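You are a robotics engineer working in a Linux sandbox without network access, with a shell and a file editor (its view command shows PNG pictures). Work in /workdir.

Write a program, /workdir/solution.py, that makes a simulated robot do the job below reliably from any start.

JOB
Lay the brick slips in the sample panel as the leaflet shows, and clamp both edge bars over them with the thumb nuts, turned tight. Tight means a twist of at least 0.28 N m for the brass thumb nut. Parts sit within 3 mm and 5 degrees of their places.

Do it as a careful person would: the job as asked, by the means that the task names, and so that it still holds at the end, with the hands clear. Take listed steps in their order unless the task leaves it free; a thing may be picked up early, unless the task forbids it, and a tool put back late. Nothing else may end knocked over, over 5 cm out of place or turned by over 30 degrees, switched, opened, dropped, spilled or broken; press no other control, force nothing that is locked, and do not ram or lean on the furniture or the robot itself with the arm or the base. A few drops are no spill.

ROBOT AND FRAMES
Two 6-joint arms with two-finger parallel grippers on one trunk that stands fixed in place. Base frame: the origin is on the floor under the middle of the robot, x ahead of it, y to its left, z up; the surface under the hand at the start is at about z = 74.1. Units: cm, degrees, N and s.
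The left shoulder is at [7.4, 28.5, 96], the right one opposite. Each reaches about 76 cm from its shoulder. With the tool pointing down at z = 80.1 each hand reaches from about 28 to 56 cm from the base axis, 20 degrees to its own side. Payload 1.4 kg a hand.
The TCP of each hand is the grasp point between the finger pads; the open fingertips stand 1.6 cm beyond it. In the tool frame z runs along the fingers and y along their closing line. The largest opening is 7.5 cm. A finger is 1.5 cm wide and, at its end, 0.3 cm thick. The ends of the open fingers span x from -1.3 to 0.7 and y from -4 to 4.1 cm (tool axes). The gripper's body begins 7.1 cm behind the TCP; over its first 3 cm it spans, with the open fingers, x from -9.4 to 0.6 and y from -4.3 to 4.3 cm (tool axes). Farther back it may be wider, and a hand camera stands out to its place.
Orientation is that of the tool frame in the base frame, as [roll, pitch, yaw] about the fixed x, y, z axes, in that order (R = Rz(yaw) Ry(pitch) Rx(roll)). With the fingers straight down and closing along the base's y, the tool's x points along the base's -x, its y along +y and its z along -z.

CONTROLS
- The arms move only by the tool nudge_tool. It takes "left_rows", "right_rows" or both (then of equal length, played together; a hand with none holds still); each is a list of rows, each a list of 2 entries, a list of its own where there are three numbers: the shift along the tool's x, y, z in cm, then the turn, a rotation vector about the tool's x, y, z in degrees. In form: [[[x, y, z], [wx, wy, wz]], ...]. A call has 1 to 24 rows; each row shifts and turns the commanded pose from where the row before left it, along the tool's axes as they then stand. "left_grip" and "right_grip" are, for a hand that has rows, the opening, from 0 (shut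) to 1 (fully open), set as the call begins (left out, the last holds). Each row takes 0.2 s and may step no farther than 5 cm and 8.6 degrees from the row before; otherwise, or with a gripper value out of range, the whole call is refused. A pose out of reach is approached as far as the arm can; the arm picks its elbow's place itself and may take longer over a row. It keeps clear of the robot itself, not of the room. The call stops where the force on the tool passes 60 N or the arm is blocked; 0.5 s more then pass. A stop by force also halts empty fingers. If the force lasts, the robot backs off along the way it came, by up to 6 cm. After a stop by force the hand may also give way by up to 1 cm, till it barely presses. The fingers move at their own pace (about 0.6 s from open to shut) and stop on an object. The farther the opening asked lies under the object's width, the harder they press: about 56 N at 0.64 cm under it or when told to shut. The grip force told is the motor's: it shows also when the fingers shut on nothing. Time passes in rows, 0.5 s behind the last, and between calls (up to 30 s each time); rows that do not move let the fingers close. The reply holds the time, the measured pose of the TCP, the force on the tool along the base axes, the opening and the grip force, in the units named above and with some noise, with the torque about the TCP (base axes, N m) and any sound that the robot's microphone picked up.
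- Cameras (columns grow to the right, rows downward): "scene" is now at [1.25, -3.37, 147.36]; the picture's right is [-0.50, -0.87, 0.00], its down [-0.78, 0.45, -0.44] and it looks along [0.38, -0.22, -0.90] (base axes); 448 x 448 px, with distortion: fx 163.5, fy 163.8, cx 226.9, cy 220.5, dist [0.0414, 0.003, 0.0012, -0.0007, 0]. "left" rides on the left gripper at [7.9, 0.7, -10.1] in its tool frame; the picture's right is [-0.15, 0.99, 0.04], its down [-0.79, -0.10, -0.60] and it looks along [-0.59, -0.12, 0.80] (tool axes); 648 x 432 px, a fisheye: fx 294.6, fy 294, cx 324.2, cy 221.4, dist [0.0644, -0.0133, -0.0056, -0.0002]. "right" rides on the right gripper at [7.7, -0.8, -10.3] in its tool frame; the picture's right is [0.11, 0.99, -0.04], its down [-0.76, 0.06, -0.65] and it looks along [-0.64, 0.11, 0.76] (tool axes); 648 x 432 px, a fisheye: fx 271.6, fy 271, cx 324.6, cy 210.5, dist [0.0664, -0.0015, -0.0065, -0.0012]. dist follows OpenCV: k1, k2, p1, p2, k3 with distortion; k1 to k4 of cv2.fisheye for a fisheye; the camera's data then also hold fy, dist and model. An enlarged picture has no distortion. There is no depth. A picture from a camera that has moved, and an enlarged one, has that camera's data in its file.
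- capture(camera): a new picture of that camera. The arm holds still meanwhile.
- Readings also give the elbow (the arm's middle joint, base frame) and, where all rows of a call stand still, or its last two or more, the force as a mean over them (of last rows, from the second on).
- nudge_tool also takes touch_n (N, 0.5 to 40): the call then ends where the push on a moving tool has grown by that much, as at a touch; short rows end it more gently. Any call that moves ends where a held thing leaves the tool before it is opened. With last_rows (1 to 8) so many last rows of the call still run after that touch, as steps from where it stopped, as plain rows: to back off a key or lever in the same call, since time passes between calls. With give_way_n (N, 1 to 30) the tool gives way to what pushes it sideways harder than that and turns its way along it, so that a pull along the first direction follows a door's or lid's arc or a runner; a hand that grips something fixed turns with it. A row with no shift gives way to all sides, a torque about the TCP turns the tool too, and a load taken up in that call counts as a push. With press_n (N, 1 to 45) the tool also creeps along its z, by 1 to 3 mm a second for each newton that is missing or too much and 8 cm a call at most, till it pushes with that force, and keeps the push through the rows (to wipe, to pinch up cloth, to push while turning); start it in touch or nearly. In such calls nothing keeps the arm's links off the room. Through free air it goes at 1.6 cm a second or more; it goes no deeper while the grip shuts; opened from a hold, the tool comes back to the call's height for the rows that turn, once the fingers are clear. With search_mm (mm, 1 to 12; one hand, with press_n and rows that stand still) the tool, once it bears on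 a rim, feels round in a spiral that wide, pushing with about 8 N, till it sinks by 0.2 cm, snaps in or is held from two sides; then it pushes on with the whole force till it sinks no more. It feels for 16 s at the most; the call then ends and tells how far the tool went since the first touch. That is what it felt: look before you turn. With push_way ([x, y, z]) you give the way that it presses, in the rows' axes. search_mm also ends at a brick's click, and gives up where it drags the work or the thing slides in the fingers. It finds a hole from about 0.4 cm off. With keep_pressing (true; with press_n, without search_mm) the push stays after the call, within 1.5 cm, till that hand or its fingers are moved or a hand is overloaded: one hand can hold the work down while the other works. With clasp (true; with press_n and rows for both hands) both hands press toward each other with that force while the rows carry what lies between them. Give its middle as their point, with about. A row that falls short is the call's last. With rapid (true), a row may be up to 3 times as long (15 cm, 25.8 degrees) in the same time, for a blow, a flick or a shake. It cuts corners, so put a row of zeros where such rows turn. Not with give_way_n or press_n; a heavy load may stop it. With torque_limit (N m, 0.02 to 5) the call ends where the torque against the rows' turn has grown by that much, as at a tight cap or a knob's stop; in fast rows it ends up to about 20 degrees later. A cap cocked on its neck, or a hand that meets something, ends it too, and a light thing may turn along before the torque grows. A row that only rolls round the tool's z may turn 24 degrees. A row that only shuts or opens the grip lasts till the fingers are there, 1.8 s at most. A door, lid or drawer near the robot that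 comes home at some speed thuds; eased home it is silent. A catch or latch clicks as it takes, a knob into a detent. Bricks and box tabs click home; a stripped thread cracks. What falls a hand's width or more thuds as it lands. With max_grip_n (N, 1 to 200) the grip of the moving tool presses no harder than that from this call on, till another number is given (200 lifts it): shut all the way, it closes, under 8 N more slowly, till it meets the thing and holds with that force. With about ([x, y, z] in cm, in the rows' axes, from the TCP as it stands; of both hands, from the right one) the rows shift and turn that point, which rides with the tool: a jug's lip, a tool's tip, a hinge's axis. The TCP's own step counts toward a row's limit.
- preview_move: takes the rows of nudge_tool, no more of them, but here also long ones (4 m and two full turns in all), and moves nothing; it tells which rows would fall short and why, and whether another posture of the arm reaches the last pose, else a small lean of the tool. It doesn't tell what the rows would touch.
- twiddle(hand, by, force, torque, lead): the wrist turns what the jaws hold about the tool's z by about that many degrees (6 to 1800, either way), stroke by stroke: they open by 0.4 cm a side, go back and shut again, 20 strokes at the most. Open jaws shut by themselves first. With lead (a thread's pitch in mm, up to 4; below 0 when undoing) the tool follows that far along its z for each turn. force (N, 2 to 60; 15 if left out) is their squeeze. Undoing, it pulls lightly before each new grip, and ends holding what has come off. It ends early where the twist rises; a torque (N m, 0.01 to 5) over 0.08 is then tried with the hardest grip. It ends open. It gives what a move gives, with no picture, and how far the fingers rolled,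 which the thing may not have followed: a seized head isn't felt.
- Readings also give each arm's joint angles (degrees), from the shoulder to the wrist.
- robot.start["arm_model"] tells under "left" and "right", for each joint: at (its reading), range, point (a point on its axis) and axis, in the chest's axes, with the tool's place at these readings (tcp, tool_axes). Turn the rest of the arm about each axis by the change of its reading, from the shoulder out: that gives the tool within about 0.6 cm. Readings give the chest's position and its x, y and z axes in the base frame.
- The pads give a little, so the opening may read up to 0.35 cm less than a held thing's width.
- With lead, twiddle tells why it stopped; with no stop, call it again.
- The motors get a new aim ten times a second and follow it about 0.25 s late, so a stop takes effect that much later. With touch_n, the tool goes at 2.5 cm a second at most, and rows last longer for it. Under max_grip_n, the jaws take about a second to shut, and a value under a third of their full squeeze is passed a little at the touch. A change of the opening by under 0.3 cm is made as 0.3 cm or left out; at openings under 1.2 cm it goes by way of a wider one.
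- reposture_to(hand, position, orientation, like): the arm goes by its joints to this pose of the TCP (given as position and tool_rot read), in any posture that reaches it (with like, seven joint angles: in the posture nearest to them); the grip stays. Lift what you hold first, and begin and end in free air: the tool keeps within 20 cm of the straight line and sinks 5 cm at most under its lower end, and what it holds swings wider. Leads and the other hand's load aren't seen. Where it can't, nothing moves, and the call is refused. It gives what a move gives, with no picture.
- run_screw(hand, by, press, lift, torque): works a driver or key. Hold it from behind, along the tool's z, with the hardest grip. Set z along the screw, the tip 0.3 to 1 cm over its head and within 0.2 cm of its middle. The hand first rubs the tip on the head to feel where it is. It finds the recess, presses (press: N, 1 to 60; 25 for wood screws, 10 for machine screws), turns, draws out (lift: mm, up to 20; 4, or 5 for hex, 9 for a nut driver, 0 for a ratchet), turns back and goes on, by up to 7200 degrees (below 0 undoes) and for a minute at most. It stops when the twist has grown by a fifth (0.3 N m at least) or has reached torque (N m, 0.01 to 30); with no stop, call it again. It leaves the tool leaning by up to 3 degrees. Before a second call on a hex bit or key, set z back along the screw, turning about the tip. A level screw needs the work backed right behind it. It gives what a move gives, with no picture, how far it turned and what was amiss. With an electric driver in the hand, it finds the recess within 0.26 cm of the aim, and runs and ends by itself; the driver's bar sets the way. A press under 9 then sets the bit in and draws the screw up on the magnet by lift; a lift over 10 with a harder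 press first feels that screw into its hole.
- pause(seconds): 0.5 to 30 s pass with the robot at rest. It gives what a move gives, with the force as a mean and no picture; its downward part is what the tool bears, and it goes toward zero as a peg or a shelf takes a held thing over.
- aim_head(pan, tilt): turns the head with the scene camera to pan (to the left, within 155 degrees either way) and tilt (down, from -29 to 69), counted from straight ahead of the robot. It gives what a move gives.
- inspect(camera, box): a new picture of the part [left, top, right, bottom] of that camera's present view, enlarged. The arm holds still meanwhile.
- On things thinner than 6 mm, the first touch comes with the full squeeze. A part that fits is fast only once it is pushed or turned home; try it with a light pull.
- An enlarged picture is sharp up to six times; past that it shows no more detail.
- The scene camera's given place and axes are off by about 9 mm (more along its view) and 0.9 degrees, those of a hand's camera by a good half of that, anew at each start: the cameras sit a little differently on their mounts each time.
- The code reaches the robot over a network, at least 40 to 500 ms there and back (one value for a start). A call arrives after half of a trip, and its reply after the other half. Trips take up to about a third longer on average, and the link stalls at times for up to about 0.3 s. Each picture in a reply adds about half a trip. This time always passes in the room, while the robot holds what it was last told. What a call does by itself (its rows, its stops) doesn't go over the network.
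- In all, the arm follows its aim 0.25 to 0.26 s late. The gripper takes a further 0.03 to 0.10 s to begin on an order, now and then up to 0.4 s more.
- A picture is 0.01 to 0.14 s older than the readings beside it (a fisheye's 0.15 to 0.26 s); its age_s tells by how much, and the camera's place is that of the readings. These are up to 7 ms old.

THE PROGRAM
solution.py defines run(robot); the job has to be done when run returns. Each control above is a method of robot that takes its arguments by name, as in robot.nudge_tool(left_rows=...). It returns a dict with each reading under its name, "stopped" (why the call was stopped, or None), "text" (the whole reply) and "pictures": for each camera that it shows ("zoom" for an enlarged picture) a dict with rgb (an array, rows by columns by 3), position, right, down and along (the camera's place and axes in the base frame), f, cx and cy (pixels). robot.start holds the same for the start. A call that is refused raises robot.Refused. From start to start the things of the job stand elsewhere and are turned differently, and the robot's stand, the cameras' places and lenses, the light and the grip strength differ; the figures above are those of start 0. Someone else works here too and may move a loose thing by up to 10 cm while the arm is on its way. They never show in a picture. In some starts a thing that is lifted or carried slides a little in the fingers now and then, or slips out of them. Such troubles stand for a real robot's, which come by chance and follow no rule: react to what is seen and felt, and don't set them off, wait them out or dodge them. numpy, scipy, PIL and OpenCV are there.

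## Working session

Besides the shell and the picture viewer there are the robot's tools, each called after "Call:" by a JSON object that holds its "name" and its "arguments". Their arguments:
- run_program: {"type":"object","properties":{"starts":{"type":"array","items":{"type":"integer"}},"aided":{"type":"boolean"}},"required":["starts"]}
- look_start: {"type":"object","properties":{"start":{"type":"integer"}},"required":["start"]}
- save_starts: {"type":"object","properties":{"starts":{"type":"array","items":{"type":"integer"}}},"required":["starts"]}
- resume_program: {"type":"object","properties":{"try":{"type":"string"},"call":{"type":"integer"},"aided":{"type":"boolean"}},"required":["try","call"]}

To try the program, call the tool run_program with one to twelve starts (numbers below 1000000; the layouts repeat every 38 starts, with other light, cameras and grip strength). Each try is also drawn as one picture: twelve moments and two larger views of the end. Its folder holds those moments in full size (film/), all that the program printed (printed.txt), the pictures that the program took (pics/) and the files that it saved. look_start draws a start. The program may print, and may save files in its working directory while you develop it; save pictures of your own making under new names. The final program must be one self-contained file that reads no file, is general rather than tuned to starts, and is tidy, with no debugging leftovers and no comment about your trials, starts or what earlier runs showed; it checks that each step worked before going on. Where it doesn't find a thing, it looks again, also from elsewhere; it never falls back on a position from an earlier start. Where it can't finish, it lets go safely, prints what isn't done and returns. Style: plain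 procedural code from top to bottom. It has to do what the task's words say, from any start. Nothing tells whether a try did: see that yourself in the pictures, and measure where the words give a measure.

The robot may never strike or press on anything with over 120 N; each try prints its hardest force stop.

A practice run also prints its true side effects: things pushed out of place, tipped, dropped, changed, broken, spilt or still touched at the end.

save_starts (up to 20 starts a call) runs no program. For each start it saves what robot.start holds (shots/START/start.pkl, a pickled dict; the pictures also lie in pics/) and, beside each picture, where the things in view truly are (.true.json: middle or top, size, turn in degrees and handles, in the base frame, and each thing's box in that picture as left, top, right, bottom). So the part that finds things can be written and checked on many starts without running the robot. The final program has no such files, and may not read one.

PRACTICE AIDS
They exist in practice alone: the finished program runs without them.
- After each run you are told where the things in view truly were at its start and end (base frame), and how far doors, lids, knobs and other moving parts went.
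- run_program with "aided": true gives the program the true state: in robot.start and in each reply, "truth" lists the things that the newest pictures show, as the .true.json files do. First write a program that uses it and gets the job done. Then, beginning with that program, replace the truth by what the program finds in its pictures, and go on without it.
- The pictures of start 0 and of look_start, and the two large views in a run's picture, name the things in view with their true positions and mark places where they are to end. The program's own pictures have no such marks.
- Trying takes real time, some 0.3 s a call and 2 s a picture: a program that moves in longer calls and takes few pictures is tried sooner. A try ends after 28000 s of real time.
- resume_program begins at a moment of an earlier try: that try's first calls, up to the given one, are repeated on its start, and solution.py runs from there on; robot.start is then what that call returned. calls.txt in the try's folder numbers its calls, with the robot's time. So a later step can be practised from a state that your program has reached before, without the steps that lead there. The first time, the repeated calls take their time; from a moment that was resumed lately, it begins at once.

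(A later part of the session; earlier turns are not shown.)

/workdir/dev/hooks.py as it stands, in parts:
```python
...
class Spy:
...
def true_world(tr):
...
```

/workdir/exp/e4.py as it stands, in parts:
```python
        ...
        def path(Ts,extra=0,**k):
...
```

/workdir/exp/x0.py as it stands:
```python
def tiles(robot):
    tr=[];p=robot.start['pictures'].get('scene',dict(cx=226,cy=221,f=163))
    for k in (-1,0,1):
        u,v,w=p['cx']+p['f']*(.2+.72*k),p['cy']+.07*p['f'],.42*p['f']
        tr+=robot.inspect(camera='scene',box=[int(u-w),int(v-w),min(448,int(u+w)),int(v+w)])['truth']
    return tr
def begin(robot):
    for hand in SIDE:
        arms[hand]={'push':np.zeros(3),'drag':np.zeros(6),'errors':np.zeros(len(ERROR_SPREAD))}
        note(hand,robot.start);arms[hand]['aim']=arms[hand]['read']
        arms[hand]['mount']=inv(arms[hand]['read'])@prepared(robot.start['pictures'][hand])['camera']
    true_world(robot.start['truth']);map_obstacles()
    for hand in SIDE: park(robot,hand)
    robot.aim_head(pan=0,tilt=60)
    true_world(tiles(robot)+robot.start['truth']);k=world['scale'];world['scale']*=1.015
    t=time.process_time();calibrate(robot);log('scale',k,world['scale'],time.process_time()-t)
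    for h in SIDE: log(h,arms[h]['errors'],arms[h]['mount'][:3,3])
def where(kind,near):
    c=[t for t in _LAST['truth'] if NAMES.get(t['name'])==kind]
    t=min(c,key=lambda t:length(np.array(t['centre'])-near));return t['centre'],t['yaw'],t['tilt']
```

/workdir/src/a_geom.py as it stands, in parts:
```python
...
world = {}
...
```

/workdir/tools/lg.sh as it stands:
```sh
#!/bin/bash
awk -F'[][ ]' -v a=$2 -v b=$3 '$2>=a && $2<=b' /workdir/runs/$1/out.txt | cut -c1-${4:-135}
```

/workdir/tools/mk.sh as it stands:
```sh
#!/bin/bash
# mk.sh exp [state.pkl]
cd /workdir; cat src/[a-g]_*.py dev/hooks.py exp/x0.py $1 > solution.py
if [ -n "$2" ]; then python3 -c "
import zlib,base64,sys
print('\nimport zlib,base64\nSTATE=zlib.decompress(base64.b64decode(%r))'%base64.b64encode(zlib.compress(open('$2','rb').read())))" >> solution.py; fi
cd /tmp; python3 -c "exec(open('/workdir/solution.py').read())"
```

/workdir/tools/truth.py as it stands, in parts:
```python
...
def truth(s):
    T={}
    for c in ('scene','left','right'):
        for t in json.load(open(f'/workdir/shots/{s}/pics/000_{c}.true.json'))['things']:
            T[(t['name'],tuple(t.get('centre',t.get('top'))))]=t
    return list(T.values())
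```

View /tmp/a.png

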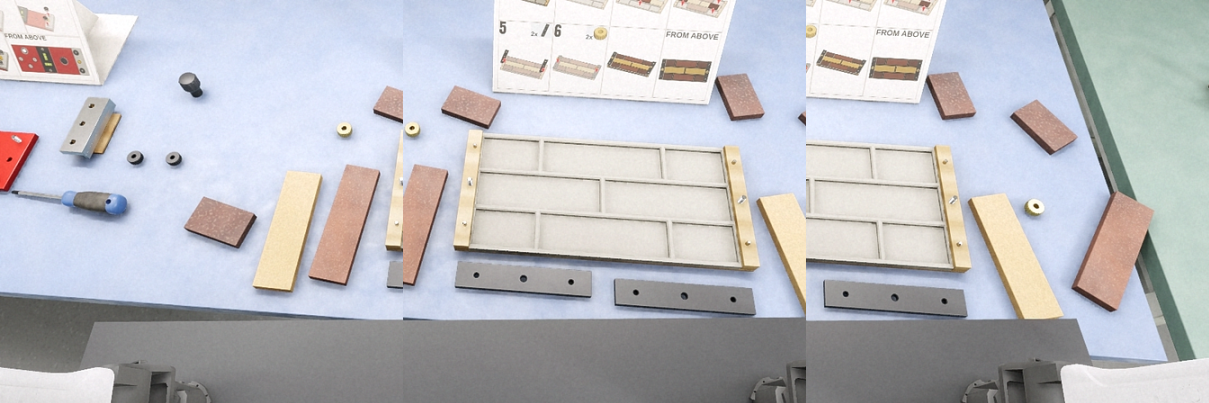

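```bash
cd /workdir && cat > exp/a1.py <<'E'

def survey(robot):
    first='panel' not in world
    tr=tiles(robot)
    if first: tr+=robot.inspect(camera='scene',box=[195,80,335,220])['truth']
    true_world(tr+(robot.start['truth'] if first else []))
    if first: world['scale']*=1.015
_run=run
def run(robot): _run(Spy(robot))
E
tools/mk.sh exp/a1.py
```

```text
(no output)
```

Call:
{"name": "run_program", "arguments": {"starts": [2,3,7,8], "aided": true}}

```text
start 2: the program ran to its end; ended at 1539 s after 756 calls; force stops 0; side effects: none; picture: runs/033_start2/film.png
truly, at the start (base frame, cm): sample panel middle [45.0, -18.7, 75.3], turned -89.0 degrees; yellow brick slip middle [40.2, 14.2, 73.9], turned 173.0 degrees; yellow brick slip middle [36.8, -59.9, 73.9], turned 164.0 degrees; red brick slip middle [36.8, -47.9, 73.9], turned -29.0 degrees; red brick slip middle [45.6, 27.0, 73.9], turned -24.0 degrees; brown half slip middle [72.3, 5.1, 73.9], turned -22.0 degrees; brown half slip middle [64.4, 19.4, 73.9], turned -70.0 degrees; brown half slip middle [71.0, -46.7, 73.9], turned 23.0 degrees; brown half slip middle [59.1, -58.7, 73.9], turned -75.0 degrees; edge bar middle [28.7, -2.4, 73.7], turned -6.0 degrees; edge bar middle [29.2, -26.2, 73.7], turned 1.0 degrees; brass thumb nut middle [56.1, 7.8, 73.9], turned -63.0 degrees; brass thumb nut middle [54.1, -48.7, 73.9], turned 7.0 degrees; fence nut middle [52.4, 43.5, 73.9], turned -125.0 degrees; cross screwdriver middle [44.0, 60.8, 74.8], turned 102.0 degrees; handle knob middle [58.4, 43.0, 75.6], turned -119.0 degrees
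truly, at the end (base frame, cm): sample panel middle [44.9, -18.7, 75.3], turned -89.0 degrees; yellow brick slip middle [44.8, -8.9, 75.1], turned 91.0 degrees; yellow brick slip middle [45.0, -28.4, 75.0], turned -89.0 degrees; red brick slip middle [38.6, -18.8, 75.1], turned 91.0 degrees; red brick slip middle [51.4, -18.6, 75.1], turned 91.0 degrees; brown half slip middle [51.2, -4.0, 75.1], turned -89.0 degrees; brown half slip middle [38.3, -4.1, 75.1], turned -89.0 degrees; brown half slip middle [38.7, -33.4, 75.0], turned -89.0 degrees; brown half slip middle [51.4, -33.2, 75.0], turned -89.0 degrees; edge bar middle [44.7, 1.6, 76.2], turned 91.0 degrees; edge bar middle [45.2, -38.9, 76.2], turned -89.0 degrees; brass thumb nut middle [56.1, 7.8, 73.9], turned -63.0 degrees; brass thumb nut middle [45.2, -38.9, 77.4], turned -150.0 degrees
the yellow slip sits badly in the fingers
the yellow slip sits badly in the fingers
the thumb nut is not where it was
the thumb nut is not where it was
the thumb nut is not where it was
the thumb nut is not where it was

start 3: the program ran to its end; ended at 1460 s after 755 calls; force stops 0; side effects: none; picture: runs/033_start3/film.png
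truly, at the start (base frame, cm): sample panel middle [38.4, -14.8, 75.8], turned -95.0 degrees; yellow brick slip middle [33.3, 24.9, 74.4], turned -7.0 degrees; yellow brick slip middle [28.5, -45.0, 74.4], turned 8.0 degrees; red brick slip middle [34.3, 15.9, 74.4], turned -12.0 degrees; red brick slip middle [29.4, -61.2, 74.4], turned 142.0 degrees; brown half slip middle [57.2, 7.5, 74.4], turned -113.0 degrees; brown half slip middle [34.4, 36.2, 74.4], turned -109.0 degrees; brown half slip middle [59.3, -42.6, 74.4], turned 7.0 degrees; brown half slip middle [52.2, -57.6, 74.4], turned -150.0 degrees; edge bar middle [24.8, -1.5, 74.1], turned -5.0 degrees; edge bar middle [21.9, -25.5, 74.1], turned -5.0 degrees; brass thumb nut middle [52.1, 17.8, 74.4], turned -47.0 degrees; brass thumb nut middle [36.4, -50.8, 74.4], turned 133.0 degrees; leaflet middle [68.6, -17.3, 86.3], turned -95.0 degrees; fence nut middle [46.3, 46.8, 74.3], turned -141.0 degrees
truly, at the end (base frame, cm): sample panel middle [38.3, -14.8, 75.8], turned -95.0 degrees; yellow brick slip middle [39.1, -4.3, 75.6], turned -95.0 degrees; yellow brick slip middle [37.4, -25.2, 75.6], turned 86.0 degrees; red brick slip middle [31.5, -14.2, 75.6], turned -95.0 degrees; red brick slip middle [45.2, -15.3, 75.6], turned -94.0 degrees; brown half slip middle [46.4, 0.4, 75.6], turned 85.0 degrees; brown half slip middle [32.7, 1.5, 75.6], turned 85.0 degrees; brown half slip middle [44.0, -31.1, 75.6], turned 85.0 degrees; brown half slip middle [30.1, -29.9, 75.6], turned -95.0 degrees; edge bar middle [40.1, 7.0, 76.9], turned 85.0 degrees; edge bar middle [36.6, -36.5, 76.9], turned -95.0 degrees; brass thumb nut middle [40.1, 7.0, 78.2], turned -83.0 degrees; brass thumb nut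 middle [36.5, -36.5, 78.2], turned -56.0 degrees; cross screwdriver middle [38.7, 62.4, 75.1], turned 82.0 degrees
the yellow slip sits badly in the fingers
the thumb nut is not where it was

start 7: the program ran to its end; ended at 1369 s after 883 calls; force stops 0; side effects: none; picture: runs/033_start7/film.png
truly, at the start (base frame, cm): sample panel middle [43.5, -17.2, 76.9], turned -91.0 degrees; yellow brick slip middle [34.7, 12.3, 75.3], turned 177.0 degrees; yellow brick slip middle [36.7, -48.0, 75.3], turned -6.0 degrees; red brick slip middle [39.4, 21.4, 75.3], turned -174.0 degrees; red brick slip middle [34.2, -57.3, 75.3], turned -5.0 degrees; brown half slip middle [59.6, 12.8, 75.3], turned -80.0 degrees; brown half slip middle [55.1, 30.5, 75.3], turned 1.0 degrees; brown half slip middle [58.3, -37.6, 75.3], turned -96.0 degrees; brown half slip middle [66.0, -51.1, 75.3], turned -109.0 degrees; edge bar middle [28.5, -7.2, 75.1], turned 1.0 degrees; edge bar middle [27.9, -30.4, 75.1], turned 1.0 degrees; brass thumb nut middle [57.6, -28.0, 75.3], turned 177.0 degrees; brass thumb nut middle [58.8, -0.4, 75.3], turned 112.0 degrees; fence nut middle [48.1, 44.9, 75.3], turned -71.0 degrees
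truly, at the end (base frame, cm): sample panel middle [43.4, -17.2, 76.9], turned -91.0 degrees; yellow brick slip middle [43.5, -6.4, 76.6], turned 89.0 degrees; yellow brick slip middle [43.4, -28.1, 76.6], turned 89.0 degrees; red brick slip middle [50.7, -17.4, 76.6], turned -91.0 degrees; red brick slip middle [36.3, -17.2, 76.6], turned 89.0 degrees; brown half slip middle [50.7, -0.9, 76.6], turned -91.0 degrees; brown half slip middle [36.5, -0.9, 76.6], turned -91.0 degrees; brown half slip middle [50.4, -33.6, 76.6], turned -90.0 degrees; brown half slip middle [36.1, -33.5, 76.6], turned 89.0 degrees; edge bar middle [43.2, -39.8, 77.9], turned -91.0 degrees; edge bar middle [43.7, 5.3, 77.9], turned 89.0 degrees; brass thumb nut middle [43.2, -39.8, 79.3], turned -67.0 degrees; brass thumb nut middle [48.6, 11.4, 75.3], turned 104.0 degrees; cross screwdriver middle [32.6, 55.2, 76.1], turned 43.0 degrees
the thumb nut is not where it was
the thumb nut is not where it was
the thumb nut is not where it was
the thumb nut is not where it was
the thumb nut is not where it was
the thumb nut is not where it was

start 8: the program ran to its end; ended at 1896 s after 978 calls; force stops 0; side effects: none; picture: runs/033_start8/film.png
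truly, at the start (base frame, cm): sample panel middle [45.0, -17.1, 75.9], turned -78.0 degrees; yellow brick slip middle [51.0, -57.0, 74.5], turned -10.0 degrees; yellow brick slip middle [43.0, -48.5, 74.5], turned 5.0 degrees; red brick slip middle [38.9, 9.3, 74.5], turned -161.0 degrees; red brick slip middle [32.9, 26.3, 74.5], turned -77.0 degrees; brown half slip middle [59.8, 10.7, 74.5], turned -8.0 degrees; brown half slip middle [57.2, 25.9, 74.5], turned -20.0 degrees; brown half slip middle [64.5, -48.3, 74.5], turned 122.0 degrees; brown half slip middle [70.0, -60.6, 74.5], turned 6.0 degrees; edge bar middle [28.8, -9.3, 74.3], turned 8.0 degrees; edge bar middle [32.0, -35.5, 74.3], turned 8.0 degrees; brass thumb nut middle [67.0, -29.5, 74.5], turned 4.0 degrees; brass thumb nut middle [59.6, -8.0, 74.5], turned -83.0 degrees
truly, at the end (base frame, cm): sample panel middle [44.9, -17.1, 75.9], turned -78.0 degrees; yellow brick slip middle [42.8, -7.7, 75.6], turned 102.0 degrees; yellow brick slip middle [47.0, -26.4, 75.6], turned -77.0 degrees; red brick slip middle [38.8, -18.5, 75.6], turned -78.0 degrees; red brick slip middle [51.1, -15.7, 75.6], turned -78.0 degrees; brown half slip middle [47.9, -1.6, 75.6], turned -77.0 degrees; brown half slip middle [35.6, -4.3, 75.6], turned -78.0 degrees; brown half slip middle [41.8, -32.4, 75.6], turned 102.0 degrees; brown half slip middle [54.1, -29.7, 75.6], turned -77.0 degrees; edge bar middle [40.6, 2.5, 76.8], turned 102.0 degrees; edge bar middle [49.2, -36.6, 76.8], turned 102.0 degrees; brass thumb nut middle [40.6, 2.4, 78.0], turned -146.0 degrees; brass thumb nut middle [49.2, -36.5, 78.0], turned 24.0 degrees; cross screwdriver middle [29.3, 51.1, 75.3], turned 112.0 degrees
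the thumb nut is not where it was
there is no free way for the arm
```

```bash
cd /workdir; for s in 2 3 7 8; do echo == $s; grep -E "PICKED|SEATED|TROUBLE|STARTED|SCREWED|SLID|SETDOWN|STOP|SOUND" runs/033_start$s/out.txt | grep -v "TROUBLE in pick\|PICKED" | cut -c1-150; done
```

```text
== 2
[73 t162] SEATED right 1 14 [-0.03 -0.04 -0.01  0.   -0.   -0.22] true [-0.03 -0.17  0.13  0.  ]
[94 t204] TROUBLE in line_up the yellow slip sits badly in the fingers
[94 t204] TROUBLE in seat_load the yellow slip sits badly in the fingers
[100 t218] SETDOWN left 6 [41. 12.]
[125 t264] TROUBLE in line_up the yellow slip sits badly in the fingers
[125 t264] TROUBLE in seat_load the yellow slip sits badly in the fingers
[131 t277] SETDOWN left 6 [41. 12.]
[162 t332] SEATED left 0 15 [-0.05 -0.05  0.01  0.   -0.12 -0.24] true [-0.07 -0.03  0.13  0.  ]
[189 t382] SEATED right 2 17 [-0.02  0.11 -0.    0.   -0.04 -0.06] true [-0.01 -0.01  0.13  0.  ]
[206 t423] SETDOWN left 6 [32. 12.]
[237 t485] SEATED right 3 19 [-0.08  0.09 -0.01  0.   -0.06  0.11] true [0.01 0.01 0.13 0.  ]
[258 t520] SEATED right 7 12 [-0.02 -0.04  0.   -0.    0.03 -0.04] true [ 0.01 -0.15  0.13  0.  ]
[270 t554] SLID left half slip 10 [-9.53  5.5   0.  ] [54.79 26.03]
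[294 t590] SEATED left 4 16 [-0.05 -0.1   0.02  0.   -0.06  0.2 ] true [-0.02 -0.05  0.13  0.  ]
[306 t626] SLID right half slip 10 [-10.76   2.29   0.  ] [ 60.12 -44.23]
[331 t664] SEATED right 6 17 [-0.03 -0.08  0.    0.    0.02  0.08] true [-0.01 -0.16  0.13  0.  ]
[343 t699] SLID left half slip 10 [-8.92  8.03  0.  ] [63.96 14.11]
[364 t731] SEATED left 5 13 [-0.04  0.05  0.03 -0.01 -0.06 -0.17] true [0.01 0.06 0.13 0.  ]
[392 t784] SEATED right 9 17 [ 0.02 -0.03  0.02  0.05 -0.   -0.02] true [ 0.07 -0.05  0.04  0.  ]
[424 t841] SEATED left 8 20 [-0.06 -0.02  0.02  0.07  0.    0.08] true [0.03 0.05 0.04 0.  ]
[450 t900] STOP nudge_tool stopped in row 20 (right hand): the torque grew by the amount asked; the commanded pose is now the measured one
[452 t903] STARTED right 11 14 162 30 true [ 0.07 -0.05  0.75  0.  ]
[457 t915] STOP nudge_tool stopped in row 3 (right hand): the torque grew by the amount asked; the commanded pose is now the measured one
[485 t952] STOP nudge_tool stopped in row 3 (right hand): the torque grew by the amount asked; the commanded pose is now the measured one
[513 t994] STOP nudge_tool stopped in row 20 (right hand): the torque grew by the amount asked; the commanded pose is now the measured one
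[557 t1113] STOP nudge_tool stopped in row 3 (right hand): the torque grew by the amount asked; the commanded pose is now the measured one
[597 t1208] STOP nudge_tool stopped in row 5 (right hand): the torque grew by the amount asked; the commanded pose is now the measured one
[630 t1267] STOP nudge_tool stopped in row 3 (right hand): the torque grew by the amount asked; the commanded pose is now the measured one
[670 t1359] STOP nudge_tool stopped in row 3 (right hand): the torque grew by the amount asked; the commanded pose is now the measured one
[697 t1401] STOP nudge_tool stopped in row 23 (right hand): the torque grew by the amount asked; the commanded pose is now the measured one
[712 t1426] SCREWED right 11 274
== 3
[72 t151] SEATED right 1 15 [ 0.03  0.01 -0.01  0.01  0.01  0.23] true [0.01 0.02 0.09 0.  ]
[89 t188] SETDOWN left 6 [44. 30.]
[120 t238] SEATED left 0 15 [ 0.   -0.07  0.02  0.   -0.15 -0.09] true [ 0.1  -0.21  0.09  0.  ]
[146 t283] SEATED right 3 16 [-0.04  0.02 -0.01 -0.01 -0.12  0.78] true [ 0.01 -0.09  0.09  0.  ]
[181 t338] SEATED left 2 24 [-0.07  0.08 -0.01  0.    0.04 -0.02] true [ 0.   -0.01  0.09  0.  ]
[207 t377] SEATED left 4 17 [ 0.01 -0.06 -0.   -0.    0.03 -0.11] true [ 0.15 -0.18  0.09  0.  ]
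[235 t425] SEATED right 7 17 [ 0.09 -0.1  -0.01  0.01  0.05  0.07] true [-0.04  0.09  0.09  0.  ]
[258 t457] SEATED right 6 15 [ 0.17 -0.03  0.01  0.01  0.05  0.05] true [0.06 0.17 0.09 0.  ]
[273 t484] SETDOWN right 6 [41. 21.]
[298 t532] SEATED left 5 12 [-0.05 -0.09  0.02 -0.   -0.08  0.19] true [-0.06 -0.17  0.09  0.  ]
[335 t578] SEATED left 8 29 [-0.03 -0.08  0.02  0.04 -0.   -0.07] true [ 0.11 -0.2   0.1   0.  ]
[347 t612] SLID right edge bar 10 [ 1.25 11.93  0.  ] [ 23.81 -12.8 ]
[371 t644] SEATED right 9 16 [ 0.07  0.06  0.02  0.07 -0.    0.08] true [-0.01  0.21  0.1   0.  ]
[404 t695] STOP nudge_tool stopped in row 3 (right hand): the torque grew by the amount asked; the commanded pose is now the measured one
[406 t699] STARTED right 11 15 156 24 true [-0.    0.11  0.71  0.  ]
[463 t940] STOP nudge_tool stopped in row 3 (right hand): the torque grew by the amount asked; the commanded pose is now the measured one
[490 t974] STOP nudge_tool stopped in row 8 (right hand): the torque grew by the amount asked; the commanded pose is now the measured one
[503 t991] SCREWED right 11 112
[526 t1038] STARTED left 10 12 144 12 true [ 0.   -0.11  0.61  0.  ]
[543 t1103] STOP nudge_tool stopped in row 3 (left hand): the torque grew by the amount asked; the commanded pose is now the measured one
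[592 t1216] STOP nudge_tool stopped in row 17 (left hand): the torque grew by the amount asked; the commanded pose is now the measured one
[621 t1254] STOP nudge_tool stopped in row 3 (left hand): the torque grew by the amount asked; the commanded pose is now the measured one
[649 t1288] STOP nudge_tool stopped in row 3 (left hand): the torque grew by the amount asked; the commanded pose is now the measured one
[677 t1322] STOP nudge_tool stopped in row 3 (left hand): the torque grew by the amount asked; the commanded pose is now the measured one
[705 t1360] STOP nudge_tool stopped in row 19 (left hand): the torque grew by the amount asked; the commanded pose is now the measured one
[741 t1434] STOP nudge_tool stopped in row 6 (left hand): the torque grew by the amount asked; the commanded pose is now the measured one
[753 t1450] SCREWED left 10 239
== 7
[71 t134] SEATED right 1 16 [ 0.02  0.03  0.    0.    0.08 -0.14] true [-0.22  0.19  0.08  0.  ]
[97 t174] SEATED left 0 15 [ 0.03  0.04  0.    0.01 -0.14 -0.12] true [0.31 0.01 0.08 0.  ]
[124 t215] SEATED right 2 17 [ 0.02  0.02 -0.05  0.   -0.08 -0.28] true [0.12 0.2  0.08 0.  ]
[141 t248] SOUND left hand out of reach, approached as far as the arm can row 3 (row 3: the arm would meet the robot's body; short by 0.6 cm and 0.0 d
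[143 t252] SETDOWN left 6 [29. 15.]
[179 t307] SEATED right 3 24 [ 0.    0.08  0.02  0.01 -0.05 -0.01] true [ 0.07 -0.1   0.08  0.  ]
[204 t347] SEATED left 4 14 [ 0.04 -0.09 -0.    0.01 -0.01  0.03] true [0.49 0.02 0.08 0.  ]
[227 t373] SEATED left 5 13 [-0.12 -0.   -0.01  0.01 -0.07  0.02] true [ 0.25 -0.39  0.08  0.  ]
[239 t404] SLID right half slip 10 [-11.74  -2.49   0.  ] [ 54.03 -55.23]
[248 t418] SLID right half slip 9 [-7.96  0.84  0.  ] [ 45.86 -54.72]
[272 t447] SEATED right 6 16 [ 0.03 -0.18  0.01  0.    0.01  0.08] true [-0.24  0.19  0.08  0.  ]
[281 t465] SLID right half slip 9 [  2.29 -10.76   0.  ] [ 60.59 -50.75]
[290 t480] SLID right half slip 9 [-11.   0.   0.] [ 50.26 -51.17]
[312 t504] SEATED right 7 14 [ 0.04 -0.11  0.01  0.    0.   -0.14] true [-0.39 -0.11  0.08  0.  ]
[334 t533] SEATED right 9 14 [ 0.01  0.04  0.02  0.1   0.   -0.41] true [-0.5   0.19  0.02  0.  ]
[348 t556] SETDOWN right 6 [26. -6.]
[412 t633] SEATED left 8 52 [-0.11  0.23  0.01 -0.01 -0.   -0.27] true [ 0.6  -0.19  0.02  0.  ]
[452 t693] STARTED right 11 21 168 36 true [-0.5   0.19  0.76  0.  ]
[464 t747] STOP nudge_tool stopped in row 23 (right hand): the torque grew by the amount asked; the commanded pose is now the measured one
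[492 t780] STOP nudge_tool stopped in row 3 (right hand): the torque grew by the amount asked; the commanded pose is now the measured one
[520 t810] STOP nudge_tool stopped in row 3 (right hand): the torque grew by the amount asked; the commanded pose is now the measured one
[548 t839] STOP nudge_tool stopped in row 3 (right hand): the torque grew by the amount asked; the commanded pose is now the measured one
[584 t905] STOP nudge_tool stopped in row 5 (right hand): the torque grew by the amount asked; the commanded pose is now the measured one
[613 t937] STOP nudge_tool stopped in row 4 (right hand): the torque grew by the amount asked; the commanded pose is now the measured one
[641 t972] STOP nudge_tool stopped in row 21 (right hand): the torque grew by the amount asked; the commanded pose is now the measured one
[674 t1024] STOP nudge_tool stopped in row 4 (right hand): the torque grew by the amount asked; the commanded pose is now the measured one
[703 t1054] STOP nudge_tool stopped in row 4 (right hand): the torque grew by the amount asked; the commanded pose is now the measured one
[732 t1085] STOP nudge_tool stopped in row 3 (right hand): the torque grew by the amount asked; the commanded pose is now the measured one
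[759 t1122] STOP nudge_tool stopped in row 23 (right hand): the torque grew by the amount asked; the commanded pose is now the measured one
[794 t1188] STOP nudge_tool stopped in row 8 (right hand): the torque grew by the amount asked; the commanded pose is now the measured one
[804 t1202] SCREWED right 11 373
[874 t1353] SETDOWN left 6 [50. 12.]
== 8
[75 t166] SEATED right 1 18 [-0.06 -0.04 -0.01 -0.   -0.02  0.12] true [-0.07  0.02  0.06  0.  ]
[99 t203] SEATED right 0 16 [-0.06 -0.01 -0.02  0.01 -0.05 -0.28] true [-0.05 -0.1   0.06  0.  ]
[125 t243] SEATED right 2 16 [ 0.06 -0.05  0.01 -0.   -0.07 -0.07] true [ 0.08 -0.06  0.06  0.  ]
[142 t284] SETDOWN left 6 [29. 12.]
[168 t335] SEATED right 3 14 [ 0.02  0.07 -0.    0.    0.02 -0.17] true [-0.08  0.06  0.06  0.  ]
[196 t388] SEATED left 4 15 [-0.08 -0.09  0.01  0.   -0.07 -0.05] true [-0.1  -0.24  0.06  0.  ]
[217 t420] SEATED left 5 12 [-0.11 -0.05  0.02  0.   -0.08  0.49] true [-0.18 -0.24  0.06  0.  ]
[245 t471] SEATED right 6 14 [-0.19 -0.14  0.    0.01  0.03  0.65] true [-0.27  0.03  0.46  4.  ]
[254 t492] SLID right half slip 9 [-11.41   3.71   0.  ] [ 58.24 -57.44]
[278 t529] SEATED right 7 15 [-0.08 -0.01  0.    0.    0.01  0.26] true [-0.14  0.08  0.06  0.  ]
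[306 t570] SEATED right 9 20 [ 0.01 -0.01  0.03  0.1   0.   -0.01] true [-0.05  0.17  0.09  0.  ]
[332 t619] SEATED left 8 14 [-0.06 -0.05  0.02  0.04 -0.   -0.12] true [-0.04 -0.15  0.09  0.  ]
[354 t670] SETDOWN right 6 [26. -6.]
[392 t762] STARTED right 11 12 168 36 true [-0.05  0.17  0.71  0.  ]
[401 t796] STOP nudge_tool stopped in row 12 (right hand): the torque grew by the amount asked; the commanded pose is now the measured one
[430 t837] STOP nudge_tool stopped in row 4 (right hand): the torque grew by the amount asked; the commanded pose is now the measured one
[459 t876] STOP nudge_tool stopped in row 3 (right hand): the torque grew by the amount asked; the commanded pose is now the measured one
[488 t914] STOP nudge_tool stopped in row 3 (right hand): the torque grew by the amount asked; the commanded pose is now the measured one
[518 t953] STOP nudge_tool stopped in row 3 (right hand): the torque grew by the amount asked; the commanded pose is now the measured one
[548 t992] STOP nudge_tool stopped in row 3 (right hand): the torque grew by the amount asked; the commanded pose is now the measured one
[576 t1030] STOP nudge_tool stopped in row 5 (right hand): the torque grew by the amount asked; the commanded pose is now the measured one
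[610 t1085] STOP nudge_tool stopped in row 3 (right hand): the torque grew by the amount asked; the commanded pose is now the measured one
[638 t1122] STOP nudge_tool stopped in row 3 (right hand): the torque grew by the amount asked; the commanded pose is now the measured one
[681 t1213] STOP nudge_tool stopped in row 3 (right hand): the torque grew by the amount asked; the commanded pose is now the measured one
[735 t1337] STOP nudge_tool stopped in row 4 (right hand): the torque grew by the amount asked; the commanded pose is now the measured one
[774 t1400] SCREWED right 11 394
[783 t1415] TROUBLE in travel there is no free way for the arm
[783 t1415] TROUBLE in set_down there is no free way for the arm
[790 t1429] SETDOWN right 6 [ 44. -48.]
[821 t1487] STARTED right 10 16 234 102 true [-0.04 -0.15  0.71  0.  ]
[905 t1758] STOP nudge_tool stopped in row 3 (right hand): the torque grew by the amount asked; the commanded pose is now the measured one
[976 t1884] SCREWED right 10 171
```

```bash
cd /workdir && grep CALIB runs/033_start*/out.txt; python3 -c "
import sys;sys.path.insert(0,'tools');from truth import truth
for s in (2,3,7,8): print(s,[t['size'][0]/45.2 for t in truth(s) if t['name']=='sample panel'][0])"; tools/lg.sh 033_start7 0 50 | grep -v "move\|settle" | cut -c1-110| head -80
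```

```text
runs/033_start2/out.txt:[48 t120] CALIBRATED 39 0.9541881040944866
runs/033_start3/out.txt:[49 t115] CALIBRATED 40 1.0318689914359123
runs/033_start7/out.txt:[47 t101] CALIBRATED 39 1.0895469514801719
runs/033_start8/out.txt:[48 t121] CALIBRATED 39 0.9397979768518229
2 0.9535398230088495
3 1.0287610619469025
7 1.0641592920353982
8 0.9402654867256637
[2 t9]   travel left 2 [ 1.49 55.61 97.6 ] [-100.    8.   98.   75.   90.   -0.]
[3 t14]   travel right 1 [  1.49 -55.61  97.6 ] [-100.    7.   98.   75.   90.    0.]
[10 t26]   travel left 2 [33.44 -0.31 93.1 ] [45. 42. 59. 80. 90. 25.]
[11 t26]    fit#0 find_mount 0.86 [ 0.26 -0.03 -1.18 -0.01 -0.01  0.11]
[13 t30]   travel left 1 [39.53  0.12 86.1 ] [ 44.  55.  51.  74.  90. -30.]
[15 t32]   travel left 1 [ 35.98 -14.02  85.  ] [ 55.  58.  47.  57.  80. -29.]
[18 t39]   travel left 2 [40.73 -4.04 85.08] [36. 64. 39. 80. 81. 71.]
[20 t42]   travel left 1 [45.7  -6.2  84.89] [ 46.  52.  61.  45. 111.  42.]
[22 t47]   travel left 1 [33.62 -6.93 85.09] [ 60.  57.  52.  75.  94. -60.]
[24 t52]   travel left 1 [39.5 -2.2 83.1] [43. 63. 42. 75. 90. 12.]
[27 t62]   travel left 2 [ 1.49 55.61 97.6 ] [-101.    7.   98.   74.   90.   -0.]
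[29 t70]   travel right 2 [ 41.5 -25.2  93.1] [  9.  29.  79.  72.  90. -11.]
[30 t70]    fit#1 find_mount 0.79 [ 0.99 -0.29 -0.39  0.02  0.03 -0.18]
[32 t73]   travel right 1 [ 45.5 -29.2  86.1] [  7.  35.  86.  58.  90. -68.]
[34 t76]   travel right 1 [ 40.45 -13.75  85.  ] [ 23.  25. 104.  42.  72. -60.]
[36 t79]   travel right 1 [ 39.23 -11.25  86.08] [29. 28. 96. 47. 93. 18.]
[38 t82]   travel right 1 [ 40.73 -30.36  85.08] [-6. 38. 86. 65. 85. 29.]
[40 t85]   travel right 1 [ 45.7  -28.2   84.89] [  3.  18. 117.  15.  91.   2.]
[42 t90]   travel right 1 [ 38.43 -21.08  85.09] [ 25.  19. 114.  47.  95. -94.]
[44 t94]   travel right 1 [ 39.5 -32.2  83.1] [ -0.  29. 102.  49.  90. -30.]
[47 t101]   travel right 2 [  1.49 -55.61  97.6 ] [-100.    8.   98.   75.   90.   -0.]
[47 t101]    fit#2 calibrate 0.62 [ 0.88 -1.57  1.67  4.54 -3.87 -1.62]
[47 t101]    fit#3 calibrate 0.54 [ 0.87 -0.61  1.38  4.79 -4.28 -1.82]
[47 t101]    fit#4 calibrate 0.60 [ 1.72 -1.13  2.18  4.75 -5.74 -1.27]
[47 t101]    fit#5 calibrate 0.67 [ 0.72  0.56  1.65  5.51 -3.28 -0.98]
[47 t101]    fit#6 calibrate 0.74 [ 1.26 -1.22  2.14  4.83 -3.34 -1.  ]
[47 t101]    fit#7 calibrate 0.63 [ 1.72 -1.48  1.74  3.13 -5.73 -1.72]
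[47 t101]    fit#8 calibrate 0.68 [ 0.85 -0.1   1.34  5.07 -4.12 -1.51]
[47 t101]    fit#9 calibrate 0.65 [ 0.89 -0.3   1.64 -3.37 -0.06 -0.12]
[47 t101]    fit#10 calibrate 0.66 [ 1.05  0.19  1.09 -3.   -0.01  0.02]
[47 t101]    fit#11 calibrate 0.60 [ 0.84 -0.21  0.84 -2.84 -0.3  -0.16]
[47 t101]    fit#12 calibrate 0.72 [ 0.4  -0.59  1.15 -3.51 -0.81  0.11]
[47 t101]    fit#13 calibrate 0.69 [ 0.42 -0.15  1.57 -3.84  1.13  0.18]
[47 t101]    fit#14 calibrate 0.74 [ 0.7  -0.35  0.35 -3.38  0.35  0.43]
[47 t101]    fit#15 calibrate 0.71 [ 1.   -0.    0.97 -2.76 -0.51  0.08]
[47 t101]    fit#16 calibrate 0.69 [ 0.92 -0.41  1.05 -3.33  0.23 -0.03]
[47 t101]    fit#17 calibrate 0.62 [-0.15 -0.93 -0.   -0.33  0.26 -0.11]
[47 t101]    fit#18 calibrate 0.54 [-0.07 -0.12 -0.13 -0.06  0.16 -0.31]
[47 t101]    fit#19 calibrate 0.60 [ 0.33 -0.08 -0.1   0.17 -0.28 -0.04]
[47 t101]    fit#20 calibrate 0.68 [0.08 0.24 0.14 0.03 0.12 0.53]
[47 t101]    fit#21 calibrate 0.75 [-0.03 -0.27 -0.08 -0.01  0.01  0.03]
[47 t101]    fit#22 calibrate 0.63 [-0.03 -0.    0.16  0.07  0.07 -0.18]
[47 t101]    fit#23 calibrate 0.68 [-0.3   0.2  -0.02 -0.02 -0.08 -0.  ]
[47 t101]    fit#24 calibrate 0.65 [ 0.1  -0.02 -0.07  0.12 -0.03 -0.15]
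[47 t101]    fit#25 calibrate 0.66 [-0.05 -0.01 -0.01 -0.09 -0.1  -0.02]
[47 t101]    fit#26 calibrate 0.61 [ 0.01 -0.06 -0.02  0.09  0.27 -0.21]
[47 t101]    fit#27 calibrate 0.72 [ 0.01  0.01  0.02 -0.04  0.05  0.02]
[47 t101]    fit#28 calibrate 0.68 [-0.05  0.03  0.06 -0.12  0.07  0.17]
[47 t101]    fit#29 calibrate 0.75 [ 0.05 -0.    0.04  0.04 -0.05  0.21]
[47 t101]    fit#30 calibrate 0.70 [-0.    0.04  0.01 -0.05 -0.13 -0.  ]
[47 t101]    fit#31 calibrate 0.69 [-0.08  0.02 -0.04 -0.02 -0.11 -0.07]
[47 t101]    fit#32 calibrate 0.61 [ 0.07 -0.4   0.1  -0.22  0.1  -0.16]
[47 t101]    fit#33 calibrate 0.54 [ 0.03  0.01 -0.13 -0.07  0.1  -0.32]
[47 t101]    fit#34 calibrate 0.60 [ 0.31 -0.08 -0.11 -0.   -0.27  0.02]
[47 t101]    fit#35 calibrate 0.68 [-0.    0.36  0.01  0.09  0.21  0.47]
[47 t101]    fit#36 calibrate 0.74 [-0.08 -0.22 -0.04  0.01 -0.11  0.08]
[47 t101]    fit#37 calibrate 0.63 [-0.04  0.02  0.24  0.15  0.01 -0.2 ]
[47 t101]    fit#38 calibrate 0.68 [-0.3   0.29 -0.09 -0.01 -0.1  -0.01]
[47 t101]    fit#39 calibrate 0.65 [ 0.09 -0.03 -0.13  0.11 -0.05 -0.15]
[47 t101]    fit#40 calibrate 0.66 [-0.07 -0.06 -0.02 -0.06 -0.11 -0.03]
[47 t101]    fit#41 calibrate 0.61 [ 0.06 -0.05  0.    0.06  0.27 -0.19]
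[47 t101]    fit#42 calibrate 0.73 [ 0.07  0.01  0.02 -0.05  0.1   0.02]
[47 t101]    fit#43 calibrate 0.68 [-0.06  0.01  0.04 -0.1   0.05  0.17]
[47 t101]    fit#44 calibrate 0.74 [ 0.04  0.01  0.09  0.02 -0.06  0.22]
[47 t101]    fit#45 calibrate 0.70 [-0.02  0.08  0.03 -0.04 -0.14  0.01]
[47 t101]    fit#46 calibrate 0.69 [-0.12  0.04 -0.02 -0.02 -0.14 -0.07]
[47 t101] CALIBRATED 39 1.0895469514801719
[47 t101] ADVANCE yellow slip
[48 t110]   travel right 1 [ 33.23 -47.64  82.75] [-28.  31. 101.  51.  90. -22.]
[49 t110]    fit#47 fit_part 0.86 [-0.16 -0.66  0.14 -0.06  0.06 -0.79]
```

```bash
cd /workdir && tools/lg.sh 033_start3 394 503 150 | grep -v "move\|settle\|fit#" | sed 's/  */ /g'
```

```text
[400 t690] lined 5 [-0.01 -0.04 -0.13 0.09 -0.05 0.09] true [-0.1 0.1 -0.09 0. ]
[404 t695] STOP nudge_tool stopped in row 3 (right hand): the torque grew by the amount asked; the commanded pose is now the measured one
[404 t695] swing False 1 24 [ 0.15 0.03 0.24 -0.05 0.37 130. ] Tz 0.0 2.57 [0.7, 1.5, 1.4]
[406 t699] STARTED right 11 15 156 24 true [-0. 0.11 0.71 0. ]
[408 t702] swing True 1 156 [-0.01 0.09 0.01 0.15 0.01 0.8 ] Tz -0.1 4.19 [0.2, 1.5, 1.5]
[410 t712] swing True 1 24 [ 0.14 -0.05 -0.04 -0.13 0.22 1.76] Tz 0.09 2.57 [1.9, -2.0, 0.0]
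[412 t720] swing True 1 156 [-0.07 0.17 -0.25 0.1 0.51 0.66] Tz -0.04 4.17 [2.9, -0.1, 0.1]
[414 t731] swing True 1 24 [ 0.14 -0.09 -0.28 -0.64 0.19 1.46] Tz 0.07 2.52 [3.0, -2.4, 0.1]
[416 t738] swing True 1 156 [-0.07 0.13 -0.15 -0.16 0.67 0.56] Tz -0.03 4.22 [3.7, -1.6, -0.8]
[418 t748] swing True 1 24 [ 0.13 -0.07 -0.2 -0.33 0.17 1.56] Tz 0.05 2.57 [-0.1, -1.5, 0.1]
[420 t755] swing True 1 156 [-0.06 0.16 -0.21 0.1 0.51 0.46] Tz -0.02 4.17 [2.2, -0.6, -0.2]
[422 t765] swing True 1 24 [ 0.12 -0.03 -0.26 -0.45 0.24 1.46] Tz 0.06 2.56 [0.2, -1.4, 0.4]
[424 t772] swing True 1 156 [-0.05 0.1 -0.19 -0.21 0.58 0.57] Tz -0.08 4.16 [2.3, -1.1, -2.9]
[426 t783] swing True 1 24 [ 0.19 -0.17 -0.24 -0.77 0.26 1.16] Tz 0.04 2.51 [3.5, -1.4, -0.8]
[428 t791] swing True 1 156 [-0.08 0.2 -0.14 -0.02 0.7 0.66] Tz -0.08 4.21 [1.0, -0.3, -0.3]
[430 t802] swing True 1 24 [ 0.14 -0.07 -0.17 -0.23 0.2 1.36] Tz 0.07 2.57 [4.5, -2.8, -0.2]
[432 t810] swing True 1 156 [-0.17 0.15 -0.16 -0.02 0.7 0.56] Tz -0.08 4.19 [-0.3, 0.1, -0.5]
[434 t821] swing True 1 24 [ 0.14 -0.03 -0.16 -0.68 0.29 1.26] Tz 0.08 2.54 [3.6, -3.4, -0.1]
[436 t828] swing True 1 156 [ 0.04 0.18 -0.11 -0.27 0.51 0.57] Tz -0.06 4.22 [1.8, -1.8, -0.3]
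[438 t838] swing True 1 24 [ 0.21 -0.12 -0.14 -0.36 -0.04 1.17] Tz 0.1 2.56 [3.0, -4.2, 0.3]
[440 t846] swing True 1 156 [-0.01 0.24 -0.15 -0.04 0.48 0.87] Tz 0.01 4.16 [2.4, -1.0, -2.7]
[442 t855] swing True 1 24 [ 0.15 -0.1 -0.21 -0.32 0.17 1.56] Tz 0.12 2.57 [3.2, -3.0, -0.3]
[444 t863] swing True 1 156 [ 0.07 0.25 -0.14 -0.09 0.4 0.77] Tz 0.03 4.17 [3.7, -1.4, -2.0]
[446 t873] swing True 1 24 [ 0.14 -0.13 -0.17 -0.45 0.24 1.36] Tz 0.09 2.5 [2.9, -4.0, -0.2]
[448 t880] swing True 1 156 [-0.04 0.21 -0.03 -0.35 0.56 0.67] Tz -0.08 4.2 [3.5, -1.4, -1.2]
[450 t891] swing True 1 24 [ 0.17 -0.1 -0.11 -0.33 0.17 1.46] Tz 0.12 2.57 [0.2, -3.7, 0.0]
[452 t898] swing True 1 156 [ 0.04 0.27 -0.1 -0.36 0.56 0.57] Tz 0.04 4.17 [2.9, -0.5, -0.6]
[454 t909] swing True 1 24 [ 0.17 -0.12 -0.12 -0.78 -0.05 1.07] Tz 0.1 2.57 [4.4, -3.6, -0.7]
[456 t917] swing True 1 156 [ 0.07 0.25 -0.03 -0.27 0.51 0.67] Tz -0.03 4.17 [1.0, -0.1, -0.9]
[458 t928] swing True 1 24 [ 0.23 -0.16 -0.06 -0.78 -0.05 1.27] Tz 0.14 2.54 [3.3, -4.5, -0.2]
[460 t935] swing True 1 156 [ 0.05 0.31 -0.05 -0.41 0.48 0.67] Tz -0.07 4.22 [2.9, -0.5, -1.0]
[463 t940] STOP nudge_tool stopped in row 3 (right hand): the torque grew by the amount asked; the commanded pose is now the measured one
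[463 t940] swing False 1 24 [ 0.07 -0.37 -0. 0.01 0.84 130.72] Tz -0.05 2.57 [2.4, 0.2, 0.9]
[465 t943] swing True 1 156 [-0.04 0.14 -0.12 0.27 0.4 0.54] Tz -0.02 4.19 [3.9, -1.2, -0.1]
[467 t946] swing True 1 156 [-0. 0.02 -0.28 -0.1 0.16 0.84] Tz 0.0 2.57 [2.2, -0.4, 1.1]
[468 t947] swing True 1 154 [-0.02 0.05 -0.28 -0.18 0.15 1.48] Tz 0.09 2.57 [2.2, -0.6, 0.5]
[469 t948] swing True 1 151 [-0.07 0.09 -0.28 -0.08 0.38 1.79] Tz 0.11 2.57 [-2.1, -0.4, -0.9]
[470 t949] swing True 1 148 [-0.07 0.12 -0.29 -0.02 0.41 1.59] Tz 0.09 2.57 [-4.6, -0.6, -0.3]
[471 t950] swing True 1 146 [-0.04 0.12 -0.29 -0.09 0.26 1.89] Tz 0.05 2.57 [-0.7, -1.0, 0.3]
[472 t951] swing True 1 144 [-0.02 0.11 -0.3 -0.11 0.34 1.89] Tz 0.08 2.57 [-5.4, 0.1, 0.2]
[473 t952] swing True 1 141 [-0.02 0.06 -0.29 -0.12 0.28 1.79] Tz 0.08 2.57 [-0.2, -0.9, 0.6]
[474 t953] swing True 1 138 [ 0.01 0.12 -0.29 -0.15 0.22 1.89] Tz 0.07 2.57 [1.6, -1.6, -0.6]
[475 t954] swing True 1 136 [ 0.01 0.12 -0.29 -0.18 0.17 1.89] Tz 0.08 2.57 [1.6, -1.4, 0.3]
[476 t954] swing True 1 134 [ 0.01 0.04 -0.29 -0.14 0.17 1.79] Tz 0.09 2.57 [2.5, -1.1, -0.2]
[477 t956] swing True 1 131 [-0.03 0.1 -0.3 -0.16 0.25 1.98] Tz 0.06 2.57 [-0.4, -1.5, 0.6]
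[478 t957] swing True 1 128 [-0.04 0.11 -0.29 -0.13 0.25 1.88] Tz 0.06 2.57 [-3.1, -1.1, 0.7]
[479 t958] swing True 1 126 [-0.03 0.16 -0.29 -0.15 0.33 1.78] Tz 0.13 2.57 [-6.6, -2.2, -0.7]
[480 t958] swing True 1 124 [-0.05 0.15 -0.29 -0.16 0.42 1.38] Tz 0.12 2.57 [-4.1, -0.8, -0.3]
[481 t959] swing True 1 121 [-0.05 0.1 -0.28 -0.17 0.5 1.48] Tz 0.1 2.57 [-3.9, -0.6, -0.4]
[482 t960] swing True 1 118 [-0.04 0.13 -0.29 -0.13 0.49 1.58] Tz 0.12 2.57 [-4.7, -1.1, 0.0]
[483 t961] swing True 1 116 [-0. 0.09 -0.29 -0.13 0.25 1.78] Tz 0.08 2.57 [-0.9, 0.1, -0.1]
[484 t962] swing True 1 114 [-0.02 0.15 -0.28 -0.15 0.33 1.77] Tz 0.08 2.57 [-5.5, -2.0, -0.2]
[485 t963] swing True 1 111 [-0.02 0.1 -0.28 -0.08 0.12 1.77] Tz 0.05 2.57 [-1.1, -0.6, 0.1]
[486 t964] swing True 1 108 [ 0.01 0.14 -0.33 -0.05 0.42 1.57] Tz 0.07 2.57 [-4.6, -0.7, 0.7]
[488 t969] swing True 1 156 [-0.13 0.21 -0.32 0.26 0.76 0.75] Tz -0.05 4.19 [-0.2, -1.9, -1.2]
[490 t974] STOP nudge_tool stopped in row 8 (right hand): the torque grew by the amount asked; the commanded pose is now the measured one
[490 t974] swing False 1 24 [ 0.07 -0.24 -0.38 -0. 0.46 100.38] Tz -0.08 2.51 [2.0, 0.7, 1.6]
[492 t978] swing True 1 156 [-0.25 0.06 -0.29 0.41 0.78 0.75] Tz -0.06 4.21 [2.2, -0.1, -1.9]
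[494 t981] swing True 1 156 [-0.03 -0.01 -0.27 0.09 0.27 0.97] Tz -0.11 2.54 [3.9, -0.7, -0.4]
[495 t982] swing True 1 154 [-0.12 -0.02 -0.32 0.07 0.42 3.18] Tz 0.24 2.54 [-0.1, -1.1, -0.6]
[496 t983] swing True 1 151 [-0.13 0.01 -0.31 0.08 0.35 3.69] Tz 0.35 2.54 [-1.1, -1.9, 0.7]
[497 t984] swing True 1 148 [-0.11 -0.01 -0.32 -0.13 0.31 4.19] Tz 0.5 2.54 [-4.5, -1.0, 0.9]
[498 t985] swing True 1 146 [-0.14 -0.01 -0.31 -0.13 0.25 4.49] Tz 0.44 2.52 [-1.8, -1.6, -0.6]
[499 t986] swing True 1 144 [-0.14 -0.03 -0.32 -0.44 0.46 4.5 ] Tz 0.48 2.52 [-3.8, -1.1, -0.4]
[500 t986] swing True 1 141 [-0.12 -0.02 -0.31 -0.52 0.62 4.9 ] Tz 0.43 2.51 [-2.2, -1.6, 0.3]
[501 t988] swing True 1 138 [-0.13 -0. -0.32 -0.52 0.71 5.19] Tz 0.54 2.51 [-5.7, 1.5, 1.0]
[503 t991] SCREWED right 11 112
[503 t991] ADVANCE thumb nut
```

```bash
cd /workdir && for s in 2 3 7 8; do ls -l --time-style=+%T runs/033_start$s | awk '{print $5,$6,$7}' | tr '\n' ';'; echo; ls runs/033_start$s/pics | wc -l; done; grep -h PICKED runs/033_start[2378]/out.txt | awk '{print $4,$5,$(NF-1),substr($NF,1,5)}' | tr '\n' ';'; tail -3 runs/033_start3/calls.txt | cut -c1-200
```

```text
  ;17019 00:00:00 calls.txt;1393016 00:57:16 cases.pkl;4096 00:57:57 film;977554 00:00:00 film.png;9706243 00:57:16 fits.pkl;71341 00:57:23 out.txt;12288 00:57:25 pics;220 00:57:16 printed.txt;4965345 00:57:25 scene.pkl;67607 00:25:56 solution.py;81236 00:57:10 states.pkl.gz;
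312
  ;17055 00:00:00 calls.txt;1401074 00:43:08 cases.pkl;4096 00:56:22 film;1013720 00:00:00 film.png;9611461 00:43:08 fits.pkl;71683 00:55:52 out.txt;12288 00:43:08 pics;76 00:34:58 printed.txt;3123420 00:35:04 scene.pkl;67607 00:25:57 solution.py;136831 00:42:42 states.pkl.gz;
276
  ;19894 00:00:00 calls.txt;1503597 00:56:43 cases.pkl;4096 00:57:15 film;1040593 00:00:00 film.png;11534561 00:56:43 fits.pkl;84242 00:56:49 out.txt;12288 00:56:50 pics;204 00:56:43 printed.txt;5173474 00:56:50 scene.pkl;67607 00:25:59 solution.py;97874 00:56:40 states.pkl.gz;
322
  ;22375 00:00:00 calls.txt;1331948 00:56:53 cases.pkl;4096 01:10:59 film;1026124 00:00:00 film.png;8786807 00:56:53 fits.pkl;92737 01:10:27 out.txt;12288 00:56:53 pics;67 00:56:07 printed.txt;2621768 00:56:25 scene.pkl;67607 00:25:55 solution.py;67653 00:56:25 states.pkl.gz;
268
right yellow 5.4 5.438;left yellow 5.4 5.438;left yellow 5.4 5.438;left yellow 5.4 5.438;right red 5.4 5.438;left red 5.4 5.438;right red 5.42 5.438;right half 5.35 5.438;left half 5.4 5.438;right half 5.38 5.438;left half 5.35 5.438;right edge 3.58 3.625;left edge 3.58 3.625;right thumb 2.4 2.480;right yellow 5.84 5.881;left yellow 5.82 5.881;right red 5.84 5.881;left red 5.82 5.881;left half 5.82 5.881;right half 5.81 5.881;right half 5.82 5.881;right half 5.82 5.881;left half 5.81 5.881;left edge 3.86 3.921;right edge 3.86 3.921;right thumb 2.57 2.682;left thumb 2.5 2.682;right yellow 6.02 6.210;left yellow 6.02 6.210;right red 6.02 6.210;left red 6.02 6.210;right red 6.02 6.210;left half 5.98 6.210;left half 5.98 6.210;right half 5.98 6.210;right half 5.98 6.210;right edge 4.01 4.140;right edge 4.01 4.140;left edge 4.01 4.140;right thumb 2.69 2.832;left thumb 2.58 2.832;right yellow 5.32 5.356;right yellow 5.32 5.356;right red 5.32 5.356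;left red 5.32 5.356;right red 5.32 5.356;left half 5.29 5.356;left half 5.29 5.356;right half 5.29 5.356;right half 5.27 5.356;right edge 3.51 3.571;left edge 3.51 3.571;right thumb 2.27 2.443;right thumb 2.27 2.443;right thumb 2.27 2.443;right thumb 2.32 2.443;753 1449.9 s nudge_tool
754 1455.5 s nudge_tool
755 1460.0 s nudge_tool
```

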